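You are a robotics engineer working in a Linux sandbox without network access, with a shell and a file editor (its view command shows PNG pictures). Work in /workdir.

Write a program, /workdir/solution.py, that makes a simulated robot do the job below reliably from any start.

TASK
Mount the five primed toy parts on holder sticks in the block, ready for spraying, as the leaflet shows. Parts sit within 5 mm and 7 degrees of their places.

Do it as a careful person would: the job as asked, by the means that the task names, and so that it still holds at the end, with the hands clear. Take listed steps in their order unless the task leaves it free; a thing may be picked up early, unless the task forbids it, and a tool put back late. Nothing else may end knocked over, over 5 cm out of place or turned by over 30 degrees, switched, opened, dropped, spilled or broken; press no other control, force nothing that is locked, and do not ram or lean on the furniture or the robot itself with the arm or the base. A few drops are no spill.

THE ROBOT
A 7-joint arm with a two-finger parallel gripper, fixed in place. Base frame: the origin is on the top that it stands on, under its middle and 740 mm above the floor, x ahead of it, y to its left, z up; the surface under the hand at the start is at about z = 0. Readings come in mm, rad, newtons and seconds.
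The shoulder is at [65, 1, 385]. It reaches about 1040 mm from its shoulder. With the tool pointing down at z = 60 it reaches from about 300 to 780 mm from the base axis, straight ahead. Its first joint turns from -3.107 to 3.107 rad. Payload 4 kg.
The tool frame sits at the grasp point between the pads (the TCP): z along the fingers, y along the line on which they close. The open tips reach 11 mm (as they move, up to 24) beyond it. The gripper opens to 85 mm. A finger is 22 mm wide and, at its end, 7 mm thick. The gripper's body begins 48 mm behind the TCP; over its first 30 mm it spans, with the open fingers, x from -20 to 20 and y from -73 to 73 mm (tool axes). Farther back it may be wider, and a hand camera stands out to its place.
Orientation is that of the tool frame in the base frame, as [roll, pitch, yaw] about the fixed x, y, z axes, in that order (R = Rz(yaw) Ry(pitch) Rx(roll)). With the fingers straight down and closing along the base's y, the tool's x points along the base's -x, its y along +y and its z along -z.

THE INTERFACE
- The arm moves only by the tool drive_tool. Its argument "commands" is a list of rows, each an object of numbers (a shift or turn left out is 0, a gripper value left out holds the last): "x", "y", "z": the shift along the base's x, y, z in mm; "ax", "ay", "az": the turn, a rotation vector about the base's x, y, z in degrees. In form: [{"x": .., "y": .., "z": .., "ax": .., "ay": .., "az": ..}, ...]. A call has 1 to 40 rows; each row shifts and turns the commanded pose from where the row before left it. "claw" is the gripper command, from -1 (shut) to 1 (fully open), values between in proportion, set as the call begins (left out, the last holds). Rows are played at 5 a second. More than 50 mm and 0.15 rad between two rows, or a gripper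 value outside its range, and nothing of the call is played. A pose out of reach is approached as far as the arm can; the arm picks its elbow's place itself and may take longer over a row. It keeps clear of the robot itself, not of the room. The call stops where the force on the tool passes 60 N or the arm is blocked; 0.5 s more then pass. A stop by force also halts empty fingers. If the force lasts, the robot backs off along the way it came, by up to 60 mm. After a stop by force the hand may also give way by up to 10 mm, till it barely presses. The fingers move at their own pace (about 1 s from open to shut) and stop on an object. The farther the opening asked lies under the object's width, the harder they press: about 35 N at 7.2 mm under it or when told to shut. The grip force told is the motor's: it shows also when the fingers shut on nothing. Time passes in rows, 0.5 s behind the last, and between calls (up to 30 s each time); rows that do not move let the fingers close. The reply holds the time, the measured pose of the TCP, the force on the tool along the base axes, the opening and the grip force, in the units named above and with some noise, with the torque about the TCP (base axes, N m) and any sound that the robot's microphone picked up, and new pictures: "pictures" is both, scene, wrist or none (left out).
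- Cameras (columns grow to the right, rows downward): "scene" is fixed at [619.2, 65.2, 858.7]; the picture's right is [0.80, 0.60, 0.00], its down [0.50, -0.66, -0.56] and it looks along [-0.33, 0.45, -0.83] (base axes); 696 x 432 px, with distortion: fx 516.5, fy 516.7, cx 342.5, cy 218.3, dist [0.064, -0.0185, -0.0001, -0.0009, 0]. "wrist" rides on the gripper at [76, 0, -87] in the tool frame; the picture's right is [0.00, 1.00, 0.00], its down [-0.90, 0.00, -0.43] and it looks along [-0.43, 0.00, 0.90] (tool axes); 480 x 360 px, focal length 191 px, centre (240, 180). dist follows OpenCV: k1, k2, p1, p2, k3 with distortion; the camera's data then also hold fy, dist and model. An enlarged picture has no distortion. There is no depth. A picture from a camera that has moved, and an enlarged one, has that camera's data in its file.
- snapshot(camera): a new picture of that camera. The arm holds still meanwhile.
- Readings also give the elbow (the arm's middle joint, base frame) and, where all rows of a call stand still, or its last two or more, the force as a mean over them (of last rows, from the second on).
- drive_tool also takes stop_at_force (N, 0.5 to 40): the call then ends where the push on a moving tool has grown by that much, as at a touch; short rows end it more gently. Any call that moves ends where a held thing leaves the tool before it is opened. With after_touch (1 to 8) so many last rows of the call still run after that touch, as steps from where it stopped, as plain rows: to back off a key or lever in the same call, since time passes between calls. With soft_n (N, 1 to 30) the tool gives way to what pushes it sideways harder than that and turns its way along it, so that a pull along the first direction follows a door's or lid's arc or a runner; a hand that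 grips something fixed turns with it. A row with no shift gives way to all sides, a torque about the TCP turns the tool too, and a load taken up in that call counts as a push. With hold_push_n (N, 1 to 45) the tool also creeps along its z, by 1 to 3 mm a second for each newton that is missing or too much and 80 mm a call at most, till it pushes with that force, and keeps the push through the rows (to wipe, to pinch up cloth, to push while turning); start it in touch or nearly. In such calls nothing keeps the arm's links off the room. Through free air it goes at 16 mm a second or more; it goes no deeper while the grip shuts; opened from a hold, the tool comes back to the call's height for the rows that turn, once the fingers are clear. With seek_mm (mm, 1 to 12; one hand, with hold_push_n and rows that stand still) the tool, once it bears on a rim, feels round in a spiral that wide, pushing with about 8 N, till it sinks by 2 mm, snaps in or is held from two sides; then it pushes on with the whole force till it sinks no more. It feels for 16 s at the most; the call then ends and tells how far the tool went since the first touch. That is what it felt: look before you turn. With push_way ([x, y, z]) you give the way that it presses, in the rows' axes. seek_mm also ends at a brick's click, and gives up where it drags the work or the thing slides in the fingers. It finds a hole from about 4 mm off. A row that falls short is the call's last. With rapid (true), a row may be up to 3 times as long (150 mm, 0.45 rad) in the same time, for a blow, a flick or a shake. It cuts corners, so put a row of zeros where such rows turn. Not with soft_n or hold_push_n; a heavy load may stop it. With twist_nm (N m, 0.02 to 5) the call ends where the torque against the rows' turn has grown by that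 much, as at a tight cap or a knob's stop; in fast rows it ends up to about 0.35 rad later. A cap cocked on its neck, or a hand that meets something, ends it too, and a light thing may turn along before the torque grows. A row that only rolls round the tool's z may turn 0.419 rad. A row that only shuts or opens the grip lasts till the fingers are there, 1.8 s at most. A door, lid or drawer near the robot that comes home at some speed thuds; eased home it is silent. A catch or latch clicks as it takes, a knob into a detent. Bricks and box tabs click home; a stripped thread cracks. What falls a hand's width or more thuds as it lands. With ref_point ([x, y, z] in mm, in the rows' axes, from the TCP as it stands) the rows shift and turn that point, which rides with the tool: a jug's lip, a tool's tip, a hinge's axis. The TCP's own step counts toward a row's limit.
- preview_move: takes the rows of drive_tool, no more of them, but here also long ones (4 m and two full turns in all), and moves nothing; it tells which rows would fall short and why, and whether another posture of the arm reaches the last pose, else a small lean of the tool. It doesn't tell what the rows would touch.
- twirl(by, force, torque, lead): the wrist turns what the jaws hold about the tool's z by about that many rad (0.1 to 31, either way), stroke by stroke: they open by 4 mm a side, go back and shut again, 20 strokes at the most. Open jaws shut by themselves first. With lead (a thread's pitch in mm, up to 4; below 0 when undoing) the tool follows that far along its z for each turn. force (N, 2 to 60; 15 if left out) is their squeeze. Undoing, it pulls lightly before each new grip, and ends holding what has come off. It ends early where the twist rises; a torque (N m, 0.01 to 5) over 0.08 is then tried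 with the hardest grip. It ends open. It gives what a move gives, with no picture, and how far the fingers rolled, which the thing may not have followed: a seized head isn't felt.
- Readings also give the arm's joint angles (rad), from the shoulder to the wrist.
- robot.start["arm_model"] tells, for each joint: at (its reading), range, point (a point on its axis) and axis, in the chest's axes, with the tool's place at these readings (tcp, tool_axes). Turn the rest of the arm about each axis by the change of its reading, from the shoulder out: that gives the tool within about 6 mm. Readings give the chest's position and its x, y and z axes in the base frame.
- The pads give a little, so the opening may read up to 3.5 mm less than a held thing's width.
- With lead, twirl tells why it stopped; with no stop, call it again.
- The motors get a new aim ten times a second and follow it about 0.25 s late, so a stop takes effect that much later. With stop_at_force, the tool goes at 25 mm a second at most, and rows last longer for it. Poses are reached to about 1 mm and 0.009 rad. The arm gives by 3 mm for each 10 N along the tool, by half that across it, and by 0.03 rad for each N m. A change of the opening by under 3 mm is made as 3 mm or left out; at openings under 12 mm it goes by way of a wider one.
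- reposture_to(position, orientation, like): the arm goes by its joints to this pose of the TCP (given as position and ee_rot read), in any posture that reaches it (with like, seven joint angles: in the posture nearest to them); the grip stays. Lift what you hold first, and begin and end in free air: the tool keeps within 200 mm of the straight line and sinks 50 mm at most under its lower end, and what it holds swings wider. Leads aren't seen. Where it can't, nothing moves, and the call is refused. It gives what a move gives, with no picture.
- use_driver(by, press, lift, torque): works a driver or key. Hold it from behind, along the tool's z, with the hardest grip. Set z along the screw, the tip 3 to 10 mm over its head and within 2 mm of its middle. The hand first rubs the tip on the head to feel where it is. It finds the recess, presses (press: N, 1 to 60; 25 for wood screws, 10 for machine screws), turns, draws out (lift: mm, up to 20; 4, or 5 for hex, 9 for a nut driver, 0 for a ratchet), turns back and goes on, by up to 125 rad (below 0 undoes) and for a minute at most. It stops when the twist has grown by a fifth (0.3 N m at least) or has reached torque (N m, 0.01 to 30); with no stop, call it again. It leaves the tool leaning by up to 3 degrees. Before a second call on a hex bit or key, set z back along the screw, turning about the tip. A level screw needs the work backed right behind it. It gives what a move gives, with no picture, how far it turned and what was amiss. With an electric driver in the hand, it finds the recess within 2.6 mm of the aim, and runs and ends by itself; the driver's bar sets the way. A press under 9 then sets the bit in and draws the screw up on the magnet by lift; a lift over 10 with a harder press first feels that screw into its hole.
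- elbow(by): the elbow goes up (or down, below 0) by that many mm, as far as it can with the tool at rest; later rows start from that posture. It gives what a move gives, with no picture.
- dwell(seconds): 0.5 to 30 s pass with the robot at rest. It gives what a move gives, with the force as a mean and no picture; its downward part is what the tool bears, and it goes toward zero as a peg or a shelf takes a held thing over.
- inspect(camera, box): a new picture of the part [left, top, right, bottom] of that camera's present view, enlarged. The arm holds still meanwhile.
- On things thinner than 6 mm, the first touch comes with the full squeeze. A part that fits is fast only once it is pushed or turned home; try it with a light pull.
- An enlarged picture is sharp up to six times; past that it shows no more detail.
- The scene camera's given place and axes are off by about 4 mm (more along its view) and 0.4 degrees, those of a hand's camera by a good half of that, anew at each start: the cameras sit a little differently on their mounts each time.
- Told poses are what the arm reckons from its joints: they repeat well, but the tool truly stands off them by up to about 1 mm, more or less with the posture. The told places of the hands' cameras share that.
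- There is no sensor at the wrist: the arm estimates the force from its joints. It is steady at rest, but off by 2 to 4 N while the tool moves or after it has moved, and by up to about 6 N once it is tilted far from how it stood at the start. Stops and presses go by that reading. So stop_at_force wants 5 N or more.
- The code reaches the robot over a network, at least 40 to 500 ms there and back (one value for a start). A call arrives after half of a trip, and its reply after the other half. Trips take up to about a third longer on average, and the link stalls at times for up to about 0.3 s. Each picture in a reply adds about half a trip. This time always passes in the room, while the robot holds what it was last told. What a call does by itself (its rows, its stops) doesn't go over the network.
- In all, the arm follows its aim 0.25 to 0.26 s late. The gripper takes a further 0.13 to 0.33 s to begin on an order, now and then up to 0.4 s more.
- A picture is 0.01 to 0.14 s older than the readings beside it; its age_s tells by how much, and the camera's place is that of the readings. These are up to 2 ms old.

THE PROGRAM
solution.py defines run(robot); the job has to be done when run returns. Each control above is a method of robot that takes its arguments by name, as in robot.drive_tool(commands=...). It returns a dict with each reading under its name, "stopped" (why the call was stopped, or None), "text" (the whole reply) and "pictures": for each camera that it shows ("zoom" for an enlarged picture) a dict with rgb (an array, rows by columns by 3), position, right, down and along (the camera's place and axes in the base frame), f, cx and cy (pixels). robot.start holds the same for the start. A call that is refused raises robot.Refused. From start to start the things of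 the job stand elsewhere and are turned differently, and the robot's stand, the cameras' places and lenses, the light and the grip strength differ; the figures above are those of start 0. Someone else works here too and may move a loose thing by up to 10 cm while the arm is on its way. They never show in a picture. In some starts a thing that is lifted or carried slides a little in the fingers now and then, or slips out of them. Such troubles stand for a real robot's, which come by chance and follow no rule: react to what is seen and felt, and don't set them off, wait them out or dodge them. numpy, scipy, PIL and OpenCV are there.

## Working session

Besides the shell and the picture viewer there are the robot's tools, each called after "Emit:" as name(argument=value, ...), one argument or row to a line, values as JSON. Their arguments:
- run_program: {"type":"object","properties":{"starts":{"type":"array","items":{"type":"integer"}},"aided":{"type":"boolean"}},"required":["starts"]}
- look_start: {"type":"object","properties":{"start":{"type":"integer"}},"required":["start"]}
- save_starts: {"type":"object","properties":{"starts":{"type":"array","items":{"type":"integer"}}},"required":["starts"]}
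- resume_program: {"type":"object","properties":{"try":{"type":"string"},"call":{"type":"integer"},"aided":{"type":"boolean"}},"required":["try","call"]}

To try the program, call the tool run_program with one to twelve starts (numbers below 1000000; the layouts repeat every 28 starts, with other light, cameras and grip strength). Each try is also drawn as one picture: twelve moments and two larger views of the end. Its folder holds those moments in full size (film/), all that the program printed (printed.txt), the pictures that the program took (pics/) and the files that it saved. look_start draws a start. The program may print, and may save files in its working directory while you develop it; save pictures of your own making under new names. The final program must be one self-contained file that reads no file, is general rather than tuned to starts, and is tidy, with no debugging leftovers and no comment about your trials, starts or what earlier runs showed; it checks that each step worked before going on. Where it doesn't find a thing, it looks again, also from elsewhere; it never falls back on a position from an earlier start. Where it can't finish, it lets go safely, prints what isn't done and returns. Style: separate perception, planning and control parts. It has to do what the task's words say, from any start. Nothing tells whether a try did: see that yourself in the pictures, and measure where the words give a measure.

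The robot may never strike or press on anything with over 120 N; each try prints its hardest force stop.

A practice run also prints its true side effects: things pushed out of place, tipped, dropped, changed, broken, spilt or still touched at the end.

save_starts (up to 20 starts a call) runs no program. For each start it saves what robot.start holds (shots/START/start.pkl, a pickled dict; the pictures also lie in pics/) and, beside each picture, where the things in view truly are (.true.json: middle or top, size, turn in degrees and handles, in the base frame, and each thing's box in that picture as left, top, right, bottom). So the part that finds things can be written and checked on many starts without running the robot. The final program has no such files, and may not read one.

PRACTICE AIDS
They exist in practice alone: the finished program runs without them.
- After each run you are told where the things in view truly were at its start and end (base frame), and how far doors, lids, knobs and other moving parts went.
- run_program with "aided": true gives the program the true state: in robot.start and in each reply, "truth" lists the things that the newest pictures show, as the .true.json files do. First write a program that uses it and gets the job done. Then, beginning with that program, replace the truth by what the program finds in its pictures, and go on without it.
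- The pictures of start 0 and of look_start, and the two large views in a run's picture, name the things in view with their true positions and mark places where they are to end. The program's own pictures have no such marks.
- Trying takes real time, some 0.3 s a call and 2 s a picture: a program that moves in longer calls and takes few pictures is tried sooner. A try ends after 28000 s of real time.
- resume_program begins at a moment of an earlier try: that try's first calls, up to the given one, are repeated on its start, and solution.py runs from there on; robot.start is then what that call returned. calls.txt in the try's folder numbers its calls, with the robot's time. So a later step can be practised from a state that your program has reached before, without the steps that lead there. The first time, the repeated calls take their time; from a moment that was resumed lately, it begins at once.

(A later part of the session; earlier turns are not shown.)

```bash
cd /workdir; cat src/3_planning.py
```

```text
# ======================================================================================================================
# Planning
# ======================================================================================================================

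class Kinematics:
    """The arm's joints: exact from angles to poses, and close to exact from poses to angles."""
    UPPER_ARM, FOREARM, HAND = 420.8, 314.3, 309.5
    SWIVELS = np.radians([0, -20, 20, -40, 40, -60, 60])

    def __init__(self, start):
        model, chest = start["arm_model"], np.array(start["chest position"])
        self.at, self.axes = np.array(model["at"]), unit(np.array(model["axis"]))
        self.points = np.array(model["point"]) + chest
        self.tool = pose_of(np.array(model["tcp"]) + chest, np.array(model["tool_axes"]).T)
        self.low, self.high = np.array(model["range"]).T
        self.shoulder = np.append(self.points[0, :2], self.points[1, 2])

    def forward(self, angles):
        """The tool's pose, and a point and the axis of each joint."""
        so_far, points, axes = np.eye(4), [], []
        for i, (point, axis) in enumerate(zip(self.points, self.axes)):
            rotation = turn(np.multiply.outer(angles[..., i] - self.at[i], axis))
            so_far = so_far @ pose_of(point - rotation @ point, rotation)
            points.append(carried(so_far, [point])[..., 0, :])
            axes.append(so_far[..., :3, :3] @ axis)
        return so_far @ self.tool, np.stack(points, -2), np.stack(axes, -2)

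    def links(self, angles):
        """The tool's pose, the elbow and the wrist."""
        tool, points, _ = self.forward(angles)
        return tool, points[..., 3, :], place_of(tool) - self.HAND * axis_of(tool)

    def postures(self, poses):
        """For each pose, the angles (n, k, 7) of k postures, what each costs, their elbows and the wrist."""
        wrist = place_of(poses) - self.HAND * axis_of(poses)
        way = unit(wrist - self.shoulder)[:, None]
        span = np.linalg.norm(wrist - self.shoulder, axis=-1)[:, None]
        a, b = self.UPPER_ARM, self.FOREARM
        bend = np.arccos(np.clip((span ** 2 - a * a - b * b) / (2 * a * b), -1, 1))
        lean = np.arccos(np.clip((span ** 2 + a * a - b * b) / (2 * a * span), -1, 1))[..., None]
        above = unit(UP - way * way[..., 2:])
        out = above * np.cos(self.SWIVELS)[:, None] + np.cross(way, above) * np.sin(self.SWIVELS)[:, None]
        upper = way * np.cos(lean) + out * np.sin(lean)
        elbow = self.shoulder + a * upper
        side = np.where(dot(upper[..., :2], way[..., :2]) < 0, -1, 1)
        q1, q2 = np.arctan2(side * upper[..., 1], side * upper[..., 0]), side * np.arccos(upper[..., 2])
        frame = yawed(q1) @ pitched(q2)
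        fore = np.einsum("nkji,nkj->nki", frame, wrist[:, None] - elbow)
        q3, q4 = -np.arctan2(fore[..., 1], fore[..., 0]), bend + 0 * q1
        rest = np.swapaxes(frame @ yawed(-q3) @ pitched(q4), -1, -2) @ poses[:, None, :3, :3] @ yawed(np.pi)
        angles = np.concatenate([np.stack([
            q1, q2, q3, q4, -np.arctan2(s * rest[..., 1, 2], s * rest[..., 0, 2]),
            s * np.arccos(np.clip(rest[..., 2, 2], -1, 1)), -np.arctan2(s * rest[..., 2, 1], -s * rest[..., 2, 0]),
        ], -1) for s in (1, -1)], 1)
        room = np.minimum(angles - self.low, self.high - angles) * [1, 1, 1, 2, 1, 1, 1]
        room[..., 3] = np.minimum(room[..., 3], (angles[..., 3] - 0.2) * 0.7)
        cost = (np.tile(self.SWIVELS, 2) ** 2 + 8 * (np.maximum(0.45 - room, 0) ** 2).sum(-1)
                + 6 * np.maximum(0.3 - abs(angles[..., 5]), 0) ** 2)
        return angles, np.where(room.min(-1) > 0.08, cost, np.inf), np.tile(elbow, (1, 2, 1)), wrist

    def solve(self, angles, target, whole_pose=True):
        """Angles near the given ones that bring the tool to the target, or only its TCP there, by the big joints."""
        angles = angles.copy()
        rows, joints = (6, list(range(7))) if whole_pose else (3, [0, 1, 2, 3])
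        for _ in range(8):
            tool, points, axes = self.forward(angles)
            shift, rotation = pose_error(tool, target)
            jacobian = np.vstack([np.cross(axes, place_of(tool) - points).T / 300, axes.T])[:rows, joints]
            damping = (1e-3 if whole_pose else 3e-2) * np.eye(rows)
            step = jacobian.T @ np.linalg.solve(jacobian @ jacobian.T + damping, np.r_[shift / 300, rotation][:rows])
            angles[joints] += step / max(1, abs(step).max() / 0.3)
            angles = np.clip(angles, self.low + 0.03, self.high - 0.03)
        return angles


@lru_cache(maxsize=None)
def hand_model(opening, closing_to):
    """The hand's boxes with a margin on all but the fingers, and points on the fingers and on the rest."""
    fingers, rest = hand_boxes(opening, closing_to)
    rest = [b.grown(3) for b in rest + [HAND_CAMERA_BOX]]
    return (fingers + rest, np.vstack([b.rim_points(12) for b in fingers]), np.vstack([b.rim_points(30) for b in rest]))


def nearest(boxes, points):
    return np.min([b.distance(points) for b in boxes], 0)


class Space:
    """The things in the arm's way, and how far a pose keeps from them."""

    def __init__(self, world, without=(), ground=TABLE):
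        self.floors = [ground, world.board.solid] + ([world.block.solid] if world.block else [])
        self.tall = STAND + [world.leaflet.solid.grown(4) if world.leaflet else UNDER_LEAFLET_HEIGHT]
        self.over_board = OVER_BOARD.moved(world.board.pose)
        self.balls = balls_of(thing for thing in world.things if thing not in without)
        if world.rack is not None:
            saddles = carried(world.rack, SADDLES)
            self.balls = np.vstack([self.balls, np.c_[saddles, np.full(len(saddles), SADDLE_RADIUS)]])
            self.tall.append(WALL.moved(world.rack))

    def hand_room(self, poses, opening, closing_to=None):
        """The room under the finger tips, and the least room anywhere else round the hand."""
        boxes, finger_points, other_points = hand_model(round(opening), closing_to and round(closing_to))
        fingers, others = carried(poses, finger_points), carried(poses, other_points)
        room = np.minimum(nearest(self.tall + [ARM_BASE], fingers).min(-1),
                          nearest(self.floors + self.tall + [ARM_BASE], others).min(-1))
        if len(self.balls):
            room = np.minimum(room, (nearest(boxes, carried(inverse(poses), self.balls[:, :3])) - self.balls[:, 3]).min(-1))
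        return nearest(self.floors, fingers).min(-1), room

    def arm_room(self, shoulder, elbow, wrist):
        along = np.linspace(0, 1, 8)[:, None]
        elbow, wrist = elbow[..., None, :], wrist[..., None, :]
        points = np.concatenate([shoulder + (elbow - shoulder) * along[2:], elbow + (wrist - elbow) * along], -2)
        return nearest(self.floors + self.tall, points).min(-1) - 62

    def thing_room(self, kind, poses):
        """The room round a thing of that kind: from the floors, and from all else."""
        centres, radii = carried(poses, np.outer(kind.balls[:, 0], UP)), kind.balls[:, 1]
        room = (nearest(self.tall + [ARM_BASE], centres) - radii).min(-1)
        if len(self.balls):
            gaps = np.linalg.norm(centres[..., None, :] - self.balls[:, :3], axis=-1) - self.balls[:, 3]
            room = np.minimum(room, (gaps.min(-1) - radii).min(-1))
        return (nearest(self.floors, centres) - radii).min(-1), room


@dataclass
class Stance:
    """A tool pose, with the pose from which it is approached and the arm's angles there."""
    cost: float
    pose: np.ndarray
    hover: np.ndarray
    angles: np.ndarray


@dataclass
class Grasp:
    stance: Stance
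    thing: Thing

    @property
    def held(self):
        """The thing in the tool's frame."""
        return Thing(self.thing.kind, inverse(self.stance.pose) @ self.thing.pose)


def open_width(kind):
    """The opening with which a thing is approached and left."""
    return 26.0 if kind in STICKS else kind.width + 13


class Planner:
    HOVER = 55.0
    SPINS = all_round(10)

    def __init__(self, kinematics, scene_lens):
        self.kinematics, self.scene_lens = kinematics, scene_lens
        self.shunned = []  # tool poses that led to trouble

    def stances(self, space, poses, hovers, opening, near, extra=0.0, closing_to=None, keep=1):
        """The best few of the tool poses that the arm can take up, coming from their hovers."""
        _, cost, elbow, wrist = self.kinematics.postures(poses)
        angles, hover_cost, hover_elbow, hover_wrist = self.kinematics.postures(hovers)
        cost = cost + hover_cost + 0.12 * abs(angles - near).sum(-1) + np.reshape(extra, (-1, 1))
        for pose in self.shunned:
            cost += 2 * np.exp(-(((poses - pose)[:, :3] / [0.4, 0.4, 0.4, 40]) ** 2).sum((1, 2)))[:, None]
        order = np.argsort(cost.min(1))[:np.isfinite(cost.min(1)).sum()]
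        found = []
        for batch in np.split(order, range(48, len(order), 48)):
            if not len(batch) or (len(found) >= keep and found[keep - 1].cost <= cost[batch[0]].min()):
                break
            tips, room = space.hand_room(poses[batch], opening, closing_to)
            arm = np.minimum(space.arm_room(self.kinematics.shoulder, elbow[batch], wrist[batch, None]),
                             space.arm_room(self.kinematics.shoulder, hover_elbow[batch], hover_wrist[batch, None]))
            total = cost[batch] + np.where(arm > 5, np.maximum(1 - arm / 40, 0), np.inf)
            total += np.where((tips > 1) & (room > 1), 3 * np.maximum(1 - room / 12, 0) ** 2, np.inf)[:, None]
            for i, options in zip(batch, total):
                if (np.isfinite(options.min()) and min(space.hand_room(hovers[i], opening)) > 6
                        and (not closing_to or space.hand_room(poses[i], closing_to)[1] > -1)):
                    found.append(Stance(options.min(), poses[i], hovers[i], angles[i, options.argmin()]))
            found.sort(key=lambda s: s.cost)
        return found[:keep]

    def viewpoint(self, space, target, distance, headings, slant, near):
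        """A stance from which the hand camera looks down at a target, about as far off, turned and slanted as asked."""
        heading, off, slants, reach = np.array(list(product(
            headings, np.radians([0, -15, 15, -35, 35, -70, 70]), range(-45, 46, 15), distance * np.array([1, 1.3])))).T
        rotation = yawed(heading + off) @ turn(np.outer(np.pi + np.radians(slants), [1, 0, 0]))
        poses = pose_of(target - reach[:, None] * rotation[..., 2], rotation) @ inverse(SIGHT_PAST_FINGERS)
        extra = abs(abs(slants) - slant) / 30 + 2 * abs(off) + 2 * (reach / distance - 1)
        return next(iter(self.stances(space, poses, poses, 85, near, extra)), None)

    def showing(self, world, held, near):
        """A stance over the board that shows the scene camera a held part's socket, or a held stick from its side."""
        spots = carried(world.board.pose, grid((240, 100), 50, (200, 280)))
        spots = spots[self.scene_lens.frames(self.scene_lens.project(spots), margin=70)]
        spots = spots[np.argsort(abs(np.linalg.norm(spots[:, :2], axis=1) - 550))[:12], None]
        rotations = all_round(30)[:, None, None] @ pitched(np.radians([180, 150, 120, 95, 70]))[:, None] @ all_round(45)
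        rotations = rotations.reshape(-1, 3, 3)
        sight = unit(self.scene_lens.eye - spots)
        facing = abs(dot(sight, rotations[:, :, 1])) if held.kind in STICKS else -dot(sight, rotations @ axis_of(held.pose))
        poses = pose_of(spots, rotations).reshape(-1, 4, 4)
        return next(iter(self.stances(Space(world), poses, poses, held.kind.width, near, 12 * (1 - facing))), None)

    def grasps(self, world, thing, near, keep=150):
        """Ways to take hold of a thing where it is, best first."""
        kind, axis = thing.kind, axis_of(thing.pose)
        is_stick = kind in STICKS
        first = np.arctan2(axis[1], axis[0]) + np.pi / 2
        heading, slope, tilt = np.array(list(product(
            first + np.radians(np.arange(0, 360, 15)), np.radians([0, -8, 8, -16, 16, -24, 24] if is_stick else [0]),
            np.radians(np.arange(-70, 71, 5 if is_stick else 10))))).T
        closing = np.c_[np.cos(heading) * np.cos(slope), np.sin(heading) * np.cos(slope), np.sin(slope)]
        skew = abs(90 - degrees_between(closing, axis))
        if is_stick:
            closing = unit(closing - np.outer(closing @ axis, axis))
        down = unit(closing * closing[:, 2:] - UP)
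        z = down * np.cos(tilt)[:, None] + np.cross(closing, down) * np.sin(tilt)[:, None]
        rotation = np.stack([np.cross(closing, z), closing, z], -1)
        tip_unseen = rotation[..., 0] @ axis > 0
        extra = 3 * abs(slope) + (1.0 * tip_unseen if is_stick else skew / 15 + 0.5 * tilt ** 2)
        extra += is_stick * np.maximum(degrees_between(z, -axis) - 75, 0) / 10
        usable = skew < (7.6 if is_stick else 62)
        rotation, extra = rotation[usable], extra[usable]
        poses, costs = [], []
        for height in self.grip_heights(kind):
            at = pose_of(place_of(thing.pose) + axis * height, rotation)
            depth = self.grip_depth(world, kind, at)
            poses.append(shifted(at, -axis_of(at) * depth[:, None]))
            costs.append(extra + self.shallow_cost(kind, depth, rotation, axis) + abs(height - kind.waist) / 60)
        poses, costs = np.concatenate(poses), np.concatenate(costs)
        if is_stick:
            room = cork_room(kind, inverse(poses) @ thing.pose)
            costs += np.where(room > 1, np.maximum(4 - room, 0) / 3, np.inf)
        straight_up, drawn_back = shifted(poses, UP * self.HOVER), shifted(poses, -axis_of(poses) * self.HOVER)
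        found = self.stances(Space(world, [thing]), np.concatenate([poses, poses]), np.concatenate([straight_up, drawn_back]),
                             open_width(kind), near, np.r_[costs, costs + 1], kind.width, keep)
        return [Grasp(stance, thing) for stance in found]

    @staticmethod
    def grip_heights(kind):
        return kind.waist + np.array([-24, -12, -6, -3, 0, 3, 7]) if kind in STICKS else [kind.waist]

    @staticmethod
    def grip_depth(world, kind, at):
        """How far beyond the TCP the gripped spot lies when the fingers reach as deep as the floor lets them."""
        fingers, _ = hand_boxes(open_width(kind), kind.width)
        corners = carried(at, np.vstack([b.rim_points(100) for b in fingers]))
        too_low = world.floor_at(corners) + (2.0 if kind in STICKS else 3.5) - corners[..., 2]
        return np.maximum(too_low.max(-1) / -axis_of(at)[:, 2], 8.0)

    @staticmethod
    def shallow_cost(kind, depth, rotation, axis):
        """The cost of holding a thing near the rim of the pads."""
        inside = finger_reach(kind.width) - depth
        if kind in PARTS:
            return np.where(inside > 3, np.maximum(10 - inside, 0) / 5, np.inf)
        across = abs(rotation[..., 2] @ axis)
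        corner = inside * np.sqrt(1 - across ** 2) + 11 * across
        return np.where(corner > 4.5, np.maximum(11 - corner, 0) / 2.5, np.inf)

    def placing(self, space, held, poses, near, extra):
        """The best stance that puts the held thing in one of the poses, in the scene camera's sight if it can."""
        tools = poses @ inverse(held.pose)
        eyes = carried(inverse(tools), [self.scene_lens.eye])[:, 0]
        hidden = np.min([b.entry(eyes, unit(place_of(held.pose) - eyes)) for b in hand_model(40, None)[0]], 0) < np.inf
        extra = extra + (1.5 if held.kind in STICKS else 0.6) * hidden + 0.7 * np.radians(degrees_between(axis_of(tools), -UP)) ** 4 / 2
        hovers = shifted(tools, UP * self.HOVER)
        return next(iter(self.stances(space, tools, hovers, open_width(held.kind), near, extra, held.kind.width)), None)

    def mounting(self, space, world, held, hole, near):
        """The best stance that mounts the held thing; a stick may be let go a little above the hole's bottom."""
        gaps = np.array([0, 3, 6, 9] if held.kind in STICKS else [0])
        poses = pose_of(world.seat(held.kind, hole) + np.outer(gaps, UP)[:, None], self.SPINS).reshape(-1, 4, 4)
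        return self.placing(space, held, poses, near, np.repeat(gaps, len(self.SPINS)) / 8)

    def free_spots(self, space, world):
        """A few places on the board, and their costs, that have room round them and are easy to reach."""
        spots = carried(world.board.pose, grid((290, 100), 20)) + UP * 20
        room = nearest(space.floors[2:] + space.tall + [ARM_BASE], spots)
        room = np.minimum(room, (np.linalg.norm(spots[:, None] - space.balls[:, :3], axis=-1) - space.balls[:, 3]).min(1))
        costs = (np.maximum(90 - room, 0) / 25) ** 2 + ((np.linalg.norm(spots[:, :2], axis=1) - 540) / 150) ** 2
        chosen = []
        for i in np.argsort(costs):
            if len(chosen) < 4 and room[i] > 35 and all(np.linalg.norm(spots[i] - spots[j]) > 70 for j in chosen):
                chosen.append(i)
        return zip(spots[chosen], costs[chosen])

    def setting_down(self, space, world, held, rotations, near):
        """The best stance that puts the held thing on the board in one of the rotations, its top towards the robot."""
        kind, axes, poses, costs = held.kind, rotations[:, :, 2], [], []
        for spot, cost in self.free_spots(space, world):
            feet = (spot - axes * kind.length / 2) * [1, 1, 0] + np.outer(BOARD_TOP + kind.depth_under(axes), UP)
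            poses += [pose_of(feet + UP * gap, rotations) for gap in (0.5, 3.5, 6.5)]
            blocked = np.where(space.thing_room(kind, poses[-1])[1] > 8, 0, np.inf)
            blocked[world.block.solid.distance(feet) < 15] = np.inf
            costs += [cost + blocked + gap + 1.5 * (1 + axes[:, :2] @ unit(spot[:2])) for gap in (0, 1, 3)]
        return self.placing(space, held, np.concatenate(poses), near, np.concatenate(costs)) if poses else None

    def standing(self, _):
        return self.SPINS

    @staticmethod
    def lying(held):
        """Rotations in which a held thing lies, with the fingers about level on both sides of it."""
        rolls = np.radians([0, -25, 25, 180, 155, 205]) - np.arctan2(held.pose[1, 0], held.pose[1, 1])
        return (all_round(20)[:, None] @ pitched(held.kind.lying_tilt) @ yawed(rolls)).reshape(-1, 3, 3)

    def hanging(self, held):
        """Rotations that a held thing has with the fingers pointing down."""
        return self.SPINS @ pitched(np.pi) @ held.pose[:3, :3]

    def destinations(self, world, kind, without=(), may_mount=True):
        """Where a held thing may go, each with its extra cost and the planning of a stance for it."""
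        space = Space(world, without)
        for rank, hole in enumerate(world.free_holes(kind) if may_mount else []):
            yield 3.0 * rank, hole, lambda held, near, hole=hole: self.mounting(space, world, held, hole, near)
        for extra, way in [(4.5, self.standing)] * (kind in PARTS) + [(12.0, self.lying), (24.0, self.hanging)]:
            yield extra, None, lambda held, near, way=way: self.setting_down(space, world, held, way(held), near)

    def delivery(self, world, held, near, may_mount):
        """The hole (None for the board) and the stance that a held thing is best brought to."""
        best = (np.inf, None, None)
        for extra, hole, plan in self.destinations(world, held.kind, may_mount=may_mount):
            stance = plan(held, near) if extra < best[0] else None
            if stance and extra + stance.cost < best[0]:
                best = (extra + stance.cost, hole, stance)
        return best[1:]

    def choose_grasp(self, world, kind, near):
        """The grasp on any loose thing of a kind that costs least together with what follows it."""
        choices = [(thing, self.grasps(world, thing, near)) for thing in world.loose if thing.kind is kind]
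        trials = [(extra + grasps[0].stance.cost, extra, plan, grasps) for thing, grasps in choices if grasps
                  for extra, _, plan in self.destinations(world, kind, [thing])]
        best = (np.inf, None)
        for _, extra, plan, grasps in sorted(trials, key=lambda trial: trial[0]):
            known = {}
            for grasp in grasps:
                if extra + grasp.stance.cost + 1 >= best[0]:
                    break
                key = tuple(np.round(np.r_[axis_of(grasp.held.pose) * 30, place_of(grasp.held.pose) / 2]))
                if key not in known:
                    known[key] = plan(grasp.held, grasp.stance.angles)
                if known[key]:
                    best = min(best, (extra + grasp.stance.cost + known[key].cost, grasp), key=lambda b: b[0])
        return best[1]

    def room_along(self, space, angles, opening, held):
        """The tool's places at a series of joint angles, and the least room round arm, hand and held thing there."""
        tools, elbows, wrists = self.kinematics.links(angles)
        rooms = [*space.hand_room(tools, opening), space.arm_room(self.kinematics.shoulder, elbows, wrists)]
        if held:
            rooms += space.thing_room(held.kind, tools @ held.pose)
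        return place_of(tools), np.min(rooms, 0)

    def raised(self, angles, height):
        """Angles near the given ones that keep the whole hand above a height."""
        for _ in range(2):
            tool, _, wrist = self.kinematics.links(angles)
            lowest = min(tool[2, 3], wrist[2] - 40, (tool @ HAND_CAMERA)[2, 3] - 10)
            if lowest < height - 5:
                angles = self.kinematics.solve(angles, shifted(tool, UP * (height - lowest)), whole_pose=False)
        return angles

    def waypoints(self, space, start, goal, loaded):
        """The two ends of a way, and angles that it may lead through: over the ends, and at heights between them."""
        stops, forward = [start, goal], self.kinematics.forward
        for angles, rise in product((start, goal), (35, 90, 180)):
            stops.append(self.kinematics.solve(angles, shifted(forward(angles)[0], UP * rise)))
        between = list(np.linspace(start, goal, int(abs(goal - start).max() / 0.6) + 3))
        if loaded:
            drawn_in = [pose_of(space.over_board.nearest_point(place_of(forward(angles)[0]))) for angles in between]
            between += [self.kinematics.solve(*pair, whole_pose=False) for pair in zip(between, drawn_in)]
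        for angles in between:
            for height in (0, 140, 190, 240, 300, 360, 430, 520):
                angles = self.raised(angles, height)
                if abs(np.array(stops) - angles).max(1).min() > 0.04:
                    stops.append(angles)
        return np.array(stops)

    def route(self, space, start, goal, opening, held=None):
        """A free way from one set of joint angles to another, as the stops between straight joint moves."""
        stops = self.waypoints(space, start, goal, bool(held))
        routes = (self.shortest_route(space, stops, opening, held, margin) for margin in (22, 12, 5))
        return next(filter(None, routes), None)

    def shortest_route(self, space, stops, opening, held, margin):
        """Keeps a margin from all things, or less near an end that has less, and a load over the board if it can."""
        places, rooms = self.room_along(space, stops, opening, held)

        def needed_room(at):
            from_ends = np.linalg.norm(at[:, None] - places[:2], axis=-1)
            return np.minimum((rooms[:2] - 1.5 + from_ends * margin / 180).min(1), margin)

        @lru_cache(maxsize=None)
        def is_clear(i, j):
            steps = np.linspace(stops[i], stops[j], int(turns[i, j] / 0.025) + 3)
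            at, room = self.room_along(space, steps, opening, held)
            chord = at[-1] - at[0]
            along = np.clip((at - at[0]) @ chord / (chord @ chord + 1e-6), 0, 1)
            return ((room > needed_room(at)).all() and at[:, 2].min() > at[[0, -1], 2].min() - 35
                    and np.linalg.norm(at - at[0] - np.outer(along, chord), axis=1).max() < 150)

        turns, free = abs(stops[:, None] - stops).max(-1), rooms > needed_room(places)
        costs = 0.3 + turns + np.linalg.norm(places[:, None] - places, axis=-1) / 300
        if held:
            halfway = place_of(self.kinematics.forward((stops[:, None] + stops) / 2)[0])
            astray = np.maximum(space.over_board.distance(halfway), 0)
            costs *= 1 + np.minimum(2 * astray + astray.diagonal() + astray.diagonal()[:, None], 400) / 200
        costs[(turns > 1.6) | ~np.outer(free, free)] = np.inf
        while True:
            distances, towards_goal = dijkstra(costs, indices=1, return_predecessors=True)
            if np.isinf(distances[0]):
                return None
            path = [0]
            while path[-1] != 1:
                path.append(towards_goal[path[-1]])
            blocked = next((leg for leg in zip(path, path[1:]) if not is_clear(*sorted(leg))), None)
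            if not blocked:
                return list(stops[path[1:]])
            costs[blocked] = costs[blocked[::-1]] = np.inf

    def way_out(self, space, pose, angles, opening):
        """Where to draw the open hand straight back to from among things."""
        options = []
        for way, length in product((UP, unit(UP - axis_of(pose)), -axis_of(pose)), (30, 60, 90)):
            path = shifted(pose, np.outer(np.linspace(0, length, length // 5 + 1), way))
            reached = self.kinematics.forward(self.kinematics.solve(angles, path[-1]))[0]
            rooms = np.minimum(*space.hand_room(path, opening))
            merit = 5 * min(rooms[1:].min() - min(rooms[0], 3), 0) + min(rooms[-1], 20) - length / 30
            options.append((merit - np.linalg.norm(pose_error(reached, path[-1])[0]), path[-1]))
        return max(options, key=lambda option: option[0])[1]
```

```bash
cd /workdir; cat src/5_job.py
```

```text
# ======================================================================================================================
# The job
# ======================================================================================================================

class Job:
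    MOST_TROUBLES, MOST_TRIPS = 14, 30
    CLEAR, SEEN, FAINT = 0.39, 0.3, 0.22  # the matches from which a thing counts as certain, as found, as still there
    WELL_SEATED, SEATED = (3.3, 4.5), (5.0, 7.0)  # how far (mm, degrees) a thing should be, and may be, off its place
    PROBES = np.array([(0, 0, 0), (0, 0, 0), (1.5, 0, 0), (-0.8, 1.3, 0), (-0.8, -1.3, 0)])  # aims round a mouth

    def __init__(self, robot):
        self.robot = robot
        self.arm = Arm(robot)
        self.eyes = Eyes(robot, self.arm)
        self.planner = Planner(self.arm.kinematics, self.eyes.lens(self.eyes.scene))
        self.world = None
        self.held = None  # in the tool's frame
        self.in_doubt = False  # of how the held thing lies in the fingers
        self.calibrated = False
        self.false_alarms = 0
        self.deliveries = 0  # how often the held thing has been on its way
        self.mountings = Counter()  # how often each seat has been filled

    def run(self):
        troubles = trips = 0
        surveyed = current = False
        while troubles < self.MOST_TROUBLES and trips < self.MOST_TRIPS:
            try:
                if not current:
                    self.survey()
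                    surveyed = current = True
                kind = self.held.kind if self.held else self.next_kind()
                if kind:
                    trips, surveyed = trips + 1, False
                    if self.held or self.fetch(kind):
                        current = self.deliver()
                elif surveyed:
                    break
                else:
                    current = False
            except (Trouble, self.robot.Refused) as trouble:
                print("Trouble:", trouble)
                troubles, current = troubles + 1, False
        self.wind_up()

    def next_kind(self):
        """The first step of the leaflet that is open and has its things at hand."""
        at_hand = {thing.kind for thing in self.world.loose}
        return next((kind for kind in KIT if kind in at_hand and self.world.free_holes(kind)), None)

    def wind_up(self):
        """Leaves the hand empty and clear, and tells what isn't done."""
        for _ in range(8):
            try:
                if not self.held:
                    self.rise_to(300)
                    break
                self.deliver(may_mount=False)
            except (Trouble, self.robot.Refused) as trouble:
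                print("Trouble:", trouble)
        done = [kind for kind, _ in self.world.mounted] if self.world else []
        missing = [f"{count - done.count(kind)} x {kind.name}" for kind, count in KIT.items() if done.count(kind) < count]
        print("Not mounted: " + ", ".join(missing) if missing else "All five parts are mounted.")

    # Moving

    def check_grip(self):
        if self.held and self.arm.opening < 0.6 * self.held.kind.width:
            name, self.held = self.held.kind.name, None
            raise Trouble(f"the {name} has left the fingers")

    def check_move(self, arrived):
        self.check_grip()
        if not arrived:
            raise Trouble(f"a move fell short ({self.arm.stopped})")

    def rise_to(self, height):
        if self.arm.pose[2, 3] < height:
            self.arm.glide(shifted(self.arm.pose, UP * (height - self.arm.pose[2, 3])), pace=40)

    def travel(self, stance):
        """Brings the tool to a stance's hover."""
        if not stance:
            raise Trouble("no pose of the arm is free for the next step")
        space = Space(self.world, ground=UNDER_PART_HEIGHT)  # loose things may have been moved into the way
        route = self.planner.route(space, self.arm.angles, stance.angles, self.arm.opening, self.held)
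        self.planner.shunned.append(stance.pose)
        if not route:
            self.rise_to(self.arm.pose[2, 3] + 60)
            raise Trouble("no free way to the next pose")
        for angles in route:
            self.check_move(self.arm.swing(angles))
        self.planner.shunned.pop()

    def let_go(self):
        """Opens the fingers round the held thing, which now stands by itself, and draws back."""
        arm = self.arm
        arm.open_to(open_width(self.held.kind))
        self.held = None
        self.check_move(arm.glide(self.planner.way_out(Space(self.world), arm.pose, arm.angles, arm.opening)))

    # Looking

    def carried_thing(self):
        return Thing(self.held.kind, self.arm.pose @ self.held.pose)

    def in_sight(self):
        return self.world.things + ([self.carried_thing()] if self.held else [])

    def missing(self, *kinds):
        return sum(KIT[kind] for kind in kinds) - sum(thing.kind in kinds for thing in self.in_sight())

    def blinded(self, views):
        for view in views:
            view.add_blinds([t.solid.grown(-1) for t in (self.world.block, self.world.leaflet) if t])
        return views

    def look_at(self, points, margin=15.0):
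        return self.blinded([self.eyes.look(camera, points, margin) for camera in (self.eyes.wrist, self.eyes.scene)])

    def look_from(self, target, distance, headings, slant=0):
        self.travel(self.planner.viewpoint(Space(self.world), target, distance, headings, slant, self.arm.angles))

    def look_over_board(self, along=0.0, slant=0):
        board = self.world.board
        self.look_from(carried(board.pose, [(along, 0, 0)])[0], 450, yaw_of(board.pose) + np.array([0, np.pi]), slant)

    def look_aside(self, side):
        board = self.world.board
        self.look_from(carried(board.pose, [(0, 220 * side, 60)])[0], 450, yaw_of(board.pose) + np.array([0, np.pi]), 15)
        return self.eyes.look(self.eyes.wrist)

    def get_bearings(self):
        """Finds the board, the leaflet and the block, and learns from the block how the cameras truly sit."""
        self.rise_to(380)
        board = find_board([self.eyes.look(self.eyes.scene)])
        if board.match < self.SEEN:
            self.rise_to(self.arm.pose[2, 3] + 100)
            board = find_board([self.eyes.look(camera) for camera in (self.eyes.scene, self.eyes.wrist)])
        if board.match < 0.5 * self.SEEN:
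            raise Trouble("the board isn't in sight")
        world = self.world = World(Thing(BOARD, pose_of(board.middle * [1, 1, 0] + UP * BOARD_TOP, yawed(yaw_of(board.pose)))))
        self.look_over_board()
        overview = [self.eyes.look(camera) for camera in (self.eyes.scene, self.eyes.wrist)]
        fit({world.board: ON_THE_LEVEL}, overview[1:], (15, 8, 4, 2))
        fit({world.board: FIXED, self.eyes.scene: SCENE_CAMERA_PLAY}, overview[:1], (15, 8, 4, 2))
        world.leaflet = find_leaflet(overview + [self.look_aside(side) for side in (-1, 1)], world.board)
        world.block = find_block(overview, world.board)
        scene = self.eyes.look(self.eyes.scene, world.block.solid.rim_points(300), 25)
        close, heading = [], np.arctan2(self.arm.pose[1, 1], self.arm.pose[0, 1])
        for turned, distance, slant in ((0, 230, 0), (2.0, 280, 30), (-2.0, 280, 30)):
            self.look_from(world.block.middle, distance, [heading + turned], slant)
            close.append(self.eyes.look(self.eyes.wrist, world.block.solid.rim_points(300), 25))
        world.block = sweep(BLOCK, [world.block.pose], grid(10, 2), close, 3)[0]
        fit({world.block: ON_THE_LEVEL, self.eyes.wrist: HAND_CAMERA_PLAY}, close, (6, 4, 3, 2, 1, 1, 0.7))
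        fit({world.board: ON_THE_LEVEL}, overview[1:], (4, 2))
        fit({world.block: FIXED, world.board: Play((2, 2, 0), (0, 0, 0.3)), self.eyes.scene: SCENE_CAMERA_PLAY},
            [overview[0], scene], (8, 5, 3, 2, 1, 1))
        if min(match_of(world.block, [view])[0] for view in close + [scene]) < self.SEEN:
            self.eyes.wrist.pose, self.eyes.scene.pose = np.eye(4), np.eye(4)
            raise Trouble("the pictures of the block don't agree")
        self.calibrated = True

    def survey(self):
        """Finds all things anew, and looks from further places while any is missing."""
        if not self.calibrated:
            self.get_bearings()
        if not self.held:
            self.arm.open_to(max(self.arm.opening, 26))
        for along, slant in ((0, 0), (200, 15), (-200, 15), (0, 30)):
            self.look_over_board(along, slant)
            self.take_stock()
            if not self.missing(*KIT):
                return
        print("Not all things are in sight.")

    def take_stock(self):
        world = self.world
        tiles = [carried(world.board.pose, grid((150, 180), 30, (0, 40)) + [x, 0, 0]) for x in (-290, 0, 290)]
        views = [self.eyes.look(camera, tile) for tile in tiles for camera in (self.eyes.wrist, self.eyes.scene)]
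        held = [self.carried_thing()] if self.held else []
        block = best_fit([Thing(BLOCK, world.block.pose)], views, (3, 2, 1), others=list(world.mounted.values()) + held)
        if block.match < self.SEEN:
            block = find_block(views, world.board, world.block)
        if block.match < 0.6 * self.SEEN:
            raise Trouble("the block isn't in sight")
        world.block, world.loose = block, []
        self.blinded(views)
        if self.mountings:
            self.check_seats(held)
        for thing in sorted(self.spot_sticks(views) + self.spot_parts(views), key=lambda t: -t.match):
            if thing.match > self.FAINT and self.missing(thing.kind) and not overlaps(thing, self.in_sight()):
                world.loose.append(thing)
        lying = [thing for thing in world.loose if thing.kind in STICKS]
        if lying and world.rack is None:
            world.rack = find_rack(world.board, lying)

    def spot_sticks(self, views):
        """Candidates for the missing sticks: where corks show on the board, and at the block if those are too few."""
        world, others = self.world, self.in_sight()
        sticks = [identify_stick(cork, views, others) for cork in cork_spots(views, world) if self.missing(*STICKS)]
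        sticks = [stick for stick in sticks if is_stick_coloured(stick, views, world.board)]
        for kind in STICKS:
            if sum(stick.kind is kind and stick.match > self.CLEAR for stick in sticks) < self.missing(kind):
                close = self.look_at(world.block.solid.rim_points(300), 100)
                sticks += [stick for stick in sticks_at_block(kind, close, world, others)
                           if stick.match > self.SEEN and is_stick_coloured(stick, close, world.board)]
        return sticks

    def spot_parts(self, views):
        """Candidates for the missing parts."""
        world, others, parts = self.world, self.in_sight(), []
        for middle in round_spots(views, world):
            if sum(part.match > self.CLEAR for part in parts) >= self.missing(*PARTS):
                break
            close = self.blinded([self.eyes.look(self.eyes.scene, middle[None], 45)]) + views
            parts.append(identify_part(middle, close, world, PARTS, whiteness(middle, views, world.board), others))
        return parts

    def check_seats(self, others):
        """Looks at each seat that has been filled. What is hidden there keeps its entry."""
        world, capped = self.world, set()
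        expected = {key: Thing(key[0], pose_of(world.seat(*key))) for key in self.mountings}
        world.mounted = {key: expected[key] for key in world.mounted}
        views = self.look_at(np.vstack([on_axis(thing, (25, thing.kind.length)) for thing in expected.values()]), 30)
        for key in sorted(expected, key=lambda key: key[0] in STICKS):
            kind, hole = key
            if key in capped:
                world.mounted[key] = expected[key]
                continue
            found = follow(expected[key], views, world.things + others)
            if found.shown < 0.3:
                is_there = key in world.mounted
            else:
                is_there = found.match > (self.FAINT if world.mounted.pop(key, None) else self.CLEAR)
                if is_there:
                    self.book(found, hole)
            if is_there:
                capped.add((HOLDER[kind], hole))

    def book(self, thing, hole):
        """Enters a thing that was seen at a seat as mounted, or as loose if it has to be mounted anew."""
        key = thing.kind, hole
        limits = self.WELL_SEATED if thing.kind in PARTS and self.mountings[key] < 3 else self.SEATED
        if is_near(thing, Thing(thing.kind, pose_of(self.world.seat(*key))), *limits):
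            self.world.mounted[key] = thing
        else:
            print(f"A {thing.kind.name} sits askew.")
            self.world.loose.append(thing)

    def check_surroundings(self):
        """Raises trouble if something has been moved since it was last seen."""
        views = self.blinded([self.eyes.look(self.eyes.wrist), self.eyes.look(self.eyes.scene, self.world.board.solid.rim_points(700))])
        others = self.in_sight()
        gone = [thing for thing in self.world.loose + [self.world.block] if has_gone(thing, views, others)]
        if gone and self.false_alarms < 2:
            self.false_alarms += 1
            raise Trouble(f"a {gone[0].kind.name} isn't where it was")

    # Handling

    def fetch(self, kind):
        """Picks up a thing of that kind. Returns False if a closer look calls for a new plan."""
        world, arm = self.world, self.arm
        grasp = self.planner.choose_grasp(world, kind, arm.angles)
        if not grasp:
            raise Trouble(f"no {kind.name} can be gripped")
        planned, stance = grasp.thing, grasp.stance
        arm.open_to(open_width(kind))
        self.travel(stance)
        self.check_surroundings()
        views, others = self.look_at(planned.balls()[:, :3], 30), [t for t in world.things if t is not planned]
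        thing = follow(planned, views, others)
        if kind in STICKS and abs(axis_of(thing.pose)[2]) < 0.5:
            thing = resloped(thing, views, others)
        if kind in PARTS and thing.middle[2] < world.floor_at(thing.middle) + 30:
            thing = identify_part(thing.middle + axis_of(thing.pose), views, world, [kind], others=others)
        if thing.match < self.FAINT:
            self.planner.shunned.append(stance.pose)
            raise Trouble(f"the {kind.name} isn't where it was")
        world.loose[world.loose.index(planned)] = thing
        if not is_near(thing, planned, 5, 10):
            return False
        change = pose_of(thing.middle, aligning(axis_of(planned.pose), axis_of(thing.pose))) @ pose_of(-planned.middle)
        target = change @ stance.pose
        way_back = place_of(stance.hover) - place_of(stance.pose)
        self.check_move(arm.glide(shifted(target, way_back * 0.7)))
        arrived = arm.glide(target, pace=5, stop_at_force=12) and arm.settle(target)
        if arrived:
            in_hand = inverse(arm.pose) @ thing.pose
            arm.open_to(0)
        if not arrived or not -5 < arm.opening - kind.width < (2 if kind in STICKS else 8):
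            self.planner.shunned.append(stance.pose)
            opening = arm.opening
            arm.open_to(open_width(kind))
            arm.glide(shifted(arm.pose, way_back))
            raise Trouble(f"the grip on the {kind.name} failed at an opening of {opening:.0f} mm")
        world.loose.remove(thing)
        self.held, self.deliveries = Thing(kind, in_hand), 0
        self.check_move(arm.glide(shifted(arm.pose, UP * 12), pace=6) and arm.glide(shifted(target, way_back + UP * 10)))
        self.measure_held(self.look_at(self.carried_thing().balls()[:, :3], 45))
        return True

    def measure_held(self, views):
        """Finds the held thing anew. The hand camera alone, which sees it end on, isn't trusted with a big change."""
        expected = self.carried_thing()
        thing = find_held(expected, self.arm.pose, views)
        self.in_doubt = is_refuted(thing, views) or not (is_near(thing, expected, 8, 10) or is_borne_out(thing, views[1:], self.SEEN))
        if thing.match > self.SEEN and not self.in_doubt:
            self.held.pose = inverse(self.arm.pose) @ thing.pose

    def examine_held(self):
        """Shows the held thing to the scene camera, to settle how it lies in the fingers."""
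        stance = self.planner.showing(self.world, self.held, self.arm.angles)
        self.travel(stance)
        self.planner.shunned.append(stance.pose)
        self.measure_held(self.look_at(self.carried_thing().balls()[:, :3], 60))

    def deliver(self, may_mount=True):
        """Mounts the held thing, or sets it down for a better grip. Returns whether all places are still known."""
        self.deliveries += 1
        if self.in_doubt and self.deliveries <= 4:
            self.examine_held()
        hole, stance = self.planner.delivery(self.world, self.held, self.arm.angles, may_mount and self.deliveries <= 3)
        if hole is None:
            self.set_down(stance)
        else:
            self.mount(hole, stance)
        return hole is not None

    def aimed(self, place, axis=UP):
        """The tool pose nearest to the present one that puts the held thing's foot at a place."""
        thing = self.carried_thing().pose
        return pose_of(place, aligning(axis_of(thing), axis)) @ shifted(self.arm.pose, -place_of(thing))

    def set_down(self, stance):
        self.travel(stance)
        goal = stance.pose @ self.held.pose
        self.check_surroundings()
        self.measure_held(self.look_at(self.carried_thing().balls()[:, :3], 30))
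        if self.in_doubt and self.deliveries < 4:
            return
        target = self.aimed(place_of(goal), axis_of(goal))
        self.check_move(self.arm.glide(shifted(target, UP * 30)))
        self.arm.glide(target, pace=4, stop_at_force=12)
        self.check_grip()
        self.world.loose.append(self.carried_thing())
        self.let_go()

    def sight_seat(self, hole):
        """Measures the held thing and its seat in the same pictures. Returns the middle of the hole's or cork's top."""
        world, kind, arm = self.world, self.held.kind, self.arm
        key = HOLDER[kind], hole
        holder = Thing(key[0], world.mounted[key].pose) if kind in PARTS else None
        mouth = world.seat(kind, hole) + UP * (CORK_LENGTH if holder else HOLE_DEPTH)
        spots = np.vstack([self.carried_thing().balls()[:, :3], mouth, world.seat(*key) + UP * HOLE_DEPTH])
        views = self.look_at(spots, 45)
        views[1].camera = Camera("scene", self.eyes.scene.pose)
        self.measure_held(views)
        thing, block = self.carried_thing(), Thing(BLOCK, world.block.pose)
        plays = {thing: held_play(arm.pose), block: Play((2, 2, 0.7), (0.1, 0.1, 0.5)), views[1].camera: Play((1, 1, 1), (0, 0, 0))}
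        others = [t for k, t in world.mounted.items() if k != key] + world.loose + [thing]
        if holder:
            plays[holder] = Play((1.5, 1.5, 0.7), (1, 1, 0))
            others.append(holder)
        fit(plays, views, (3, 2, 1, 0.7), others)
        seat = holder if holder and holder.shown > 0.2 else block
        if seat.shown > 0.2 and seat.match < self.FAINT:
            raise Trouble(f"the seat of the {kind.name} isn't where it was")
        self.held.pose = inverse(arm.pose) @ thing.pose
        if block.match >= self.FAINT:
            world.block = block
        if holder:
            world.mounted[key] = holder
            return carried(holder.pose, [UP * holder.kind.length])[0]
        return world.seat(kind, hole) + UP * HOLE_DEPTH

    def mount(self, hole, stance):
        """Brings the held thing onto its seat and lets go, unless it has slid so far that a new plan is needed."""
        world, kind, arm = self.world, self.held.kind, self.arm
        planned = self.held.pose
        gap = max((stance.pose @ planned)[2, 3] - world.seat(kind, hole)[2], 0) + 0.5

        def plan_holds():
            slid, turned = map(np.linalg.norm, pose_error(planned, self.held.pose))
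            seated = self.aimed(world.seat(kind, hole) + UP * gap)
            room = min(Space(world).hand_room(seated, open_width(kind), kind.width))
            return not self.in_doubt and slid < 20 and turned < 0.3 and room > 0

        self.travel(stance)
        self.check_surroundings()
        mouth = self.sight_seat(hole)
        for aside in self.PROBES[:2 * self.deliveries]:
            if plan_holds():
                self.check_move(arm.glide(self.aimed(mouth + UP * 8)))
                mouth = self.sight_seat(hole)
            if not plan_holds():
                self.rise_to(stance.hover[2, 3])
                return
            self.check_move(arm.settle(self.aimed(mouth + UP * 3 + aside)))
            start = arm.pose
            if self.push_home(mouth, world.seat(kind, hole) + UP * gap) and self.looks_seated(hole, gap):
                return self.leave_mounted(hole)
            self.rise_to(start[2, 3] + 5)
        self.planner.shunned.append(stance.pose)
        self.in_doubt = True
        self.rise_to(stance.hover[2, 3])
        raise Trouble(f"the {kind.name} doesn't go onto its seat")

    def push_home(self, mouth, seat):
        """Lowers the held thing straight from over the mouth, then onto its seat. Returns whether it got there."""
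        arm = self.arm
        if arm.glide(shifted(arm.pose, UP * (mouth[2] - 8 - self.carried_thing().pose[2, 3])), pace=2, stop_at_force=16):
            arm.glide(self.aimed(seat), pace=4, stop_at_force=30)
        self.check_grip()
        return self.carried_thing().pose[2, 3] - seat[2] < 3

    def looks_seated(self, hole, gap):
        """Whether the pictures leave the held thing on its seat, and don't show it pushed aside in the fingers."""
        views = self.look_at(self.carried_thing().balls()[:, :3], 30)
        thing = find_held(self.carried_thing(), self.arm.pose, views)
        off = place_of(thing.pose) - self.world.seat(thing.kind, hole)
        return (np.linalg.norm(off[:2]) < 4 and off[2] < gap + 6 and degrees_between(axis_of(thing.pose), UP) < 8
                and not is_refuted(thing, views))

    def leave_mounted(self, hole):
        """Lets go of a seated thing and checks that it stays in its place."""
        world, kind = self.world, self.held.kind
        if kind in PARTS:
            self.right_holder(hole)
        placed = Thing(kind, pose_of(world.seat(kind, hole)))
        self.mountings[kind, hole] += 1
        self.false_alarms = 0
        world.mounted[kind, hole] = placed
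        self.let_go()
        thing = follow(placed, self.look_at(placed.balls()[:, :3], 30), world.things)
        if thing.match < self.FAINT:
            raise Trouble(f"the {kind.name} isn't seen on its seat")
        del world.mounted[kind, hole]
        self.book(thing, hole)

    def right_holder(self, hole):
        """A leaning stick has its foot at the wall of its hole: tilting it the other way brings the foot back."""
        holder = self.world.mounted[HOLDER[self.held.kind], hole]
        lean = axis_of(holder.pose) * [1, 1, 0]
        if np.linalg.norm(lean) > 0.018:
            upright = self.arm.pose
            self.arm.glide(shifted(upright, -unit(lean) * 0.018 * holder.kind.length), pace=1)
            self.arm.glide(upright, pace=1)
        self.check_grip()


def run(robot):
    Job(robot).run()
```

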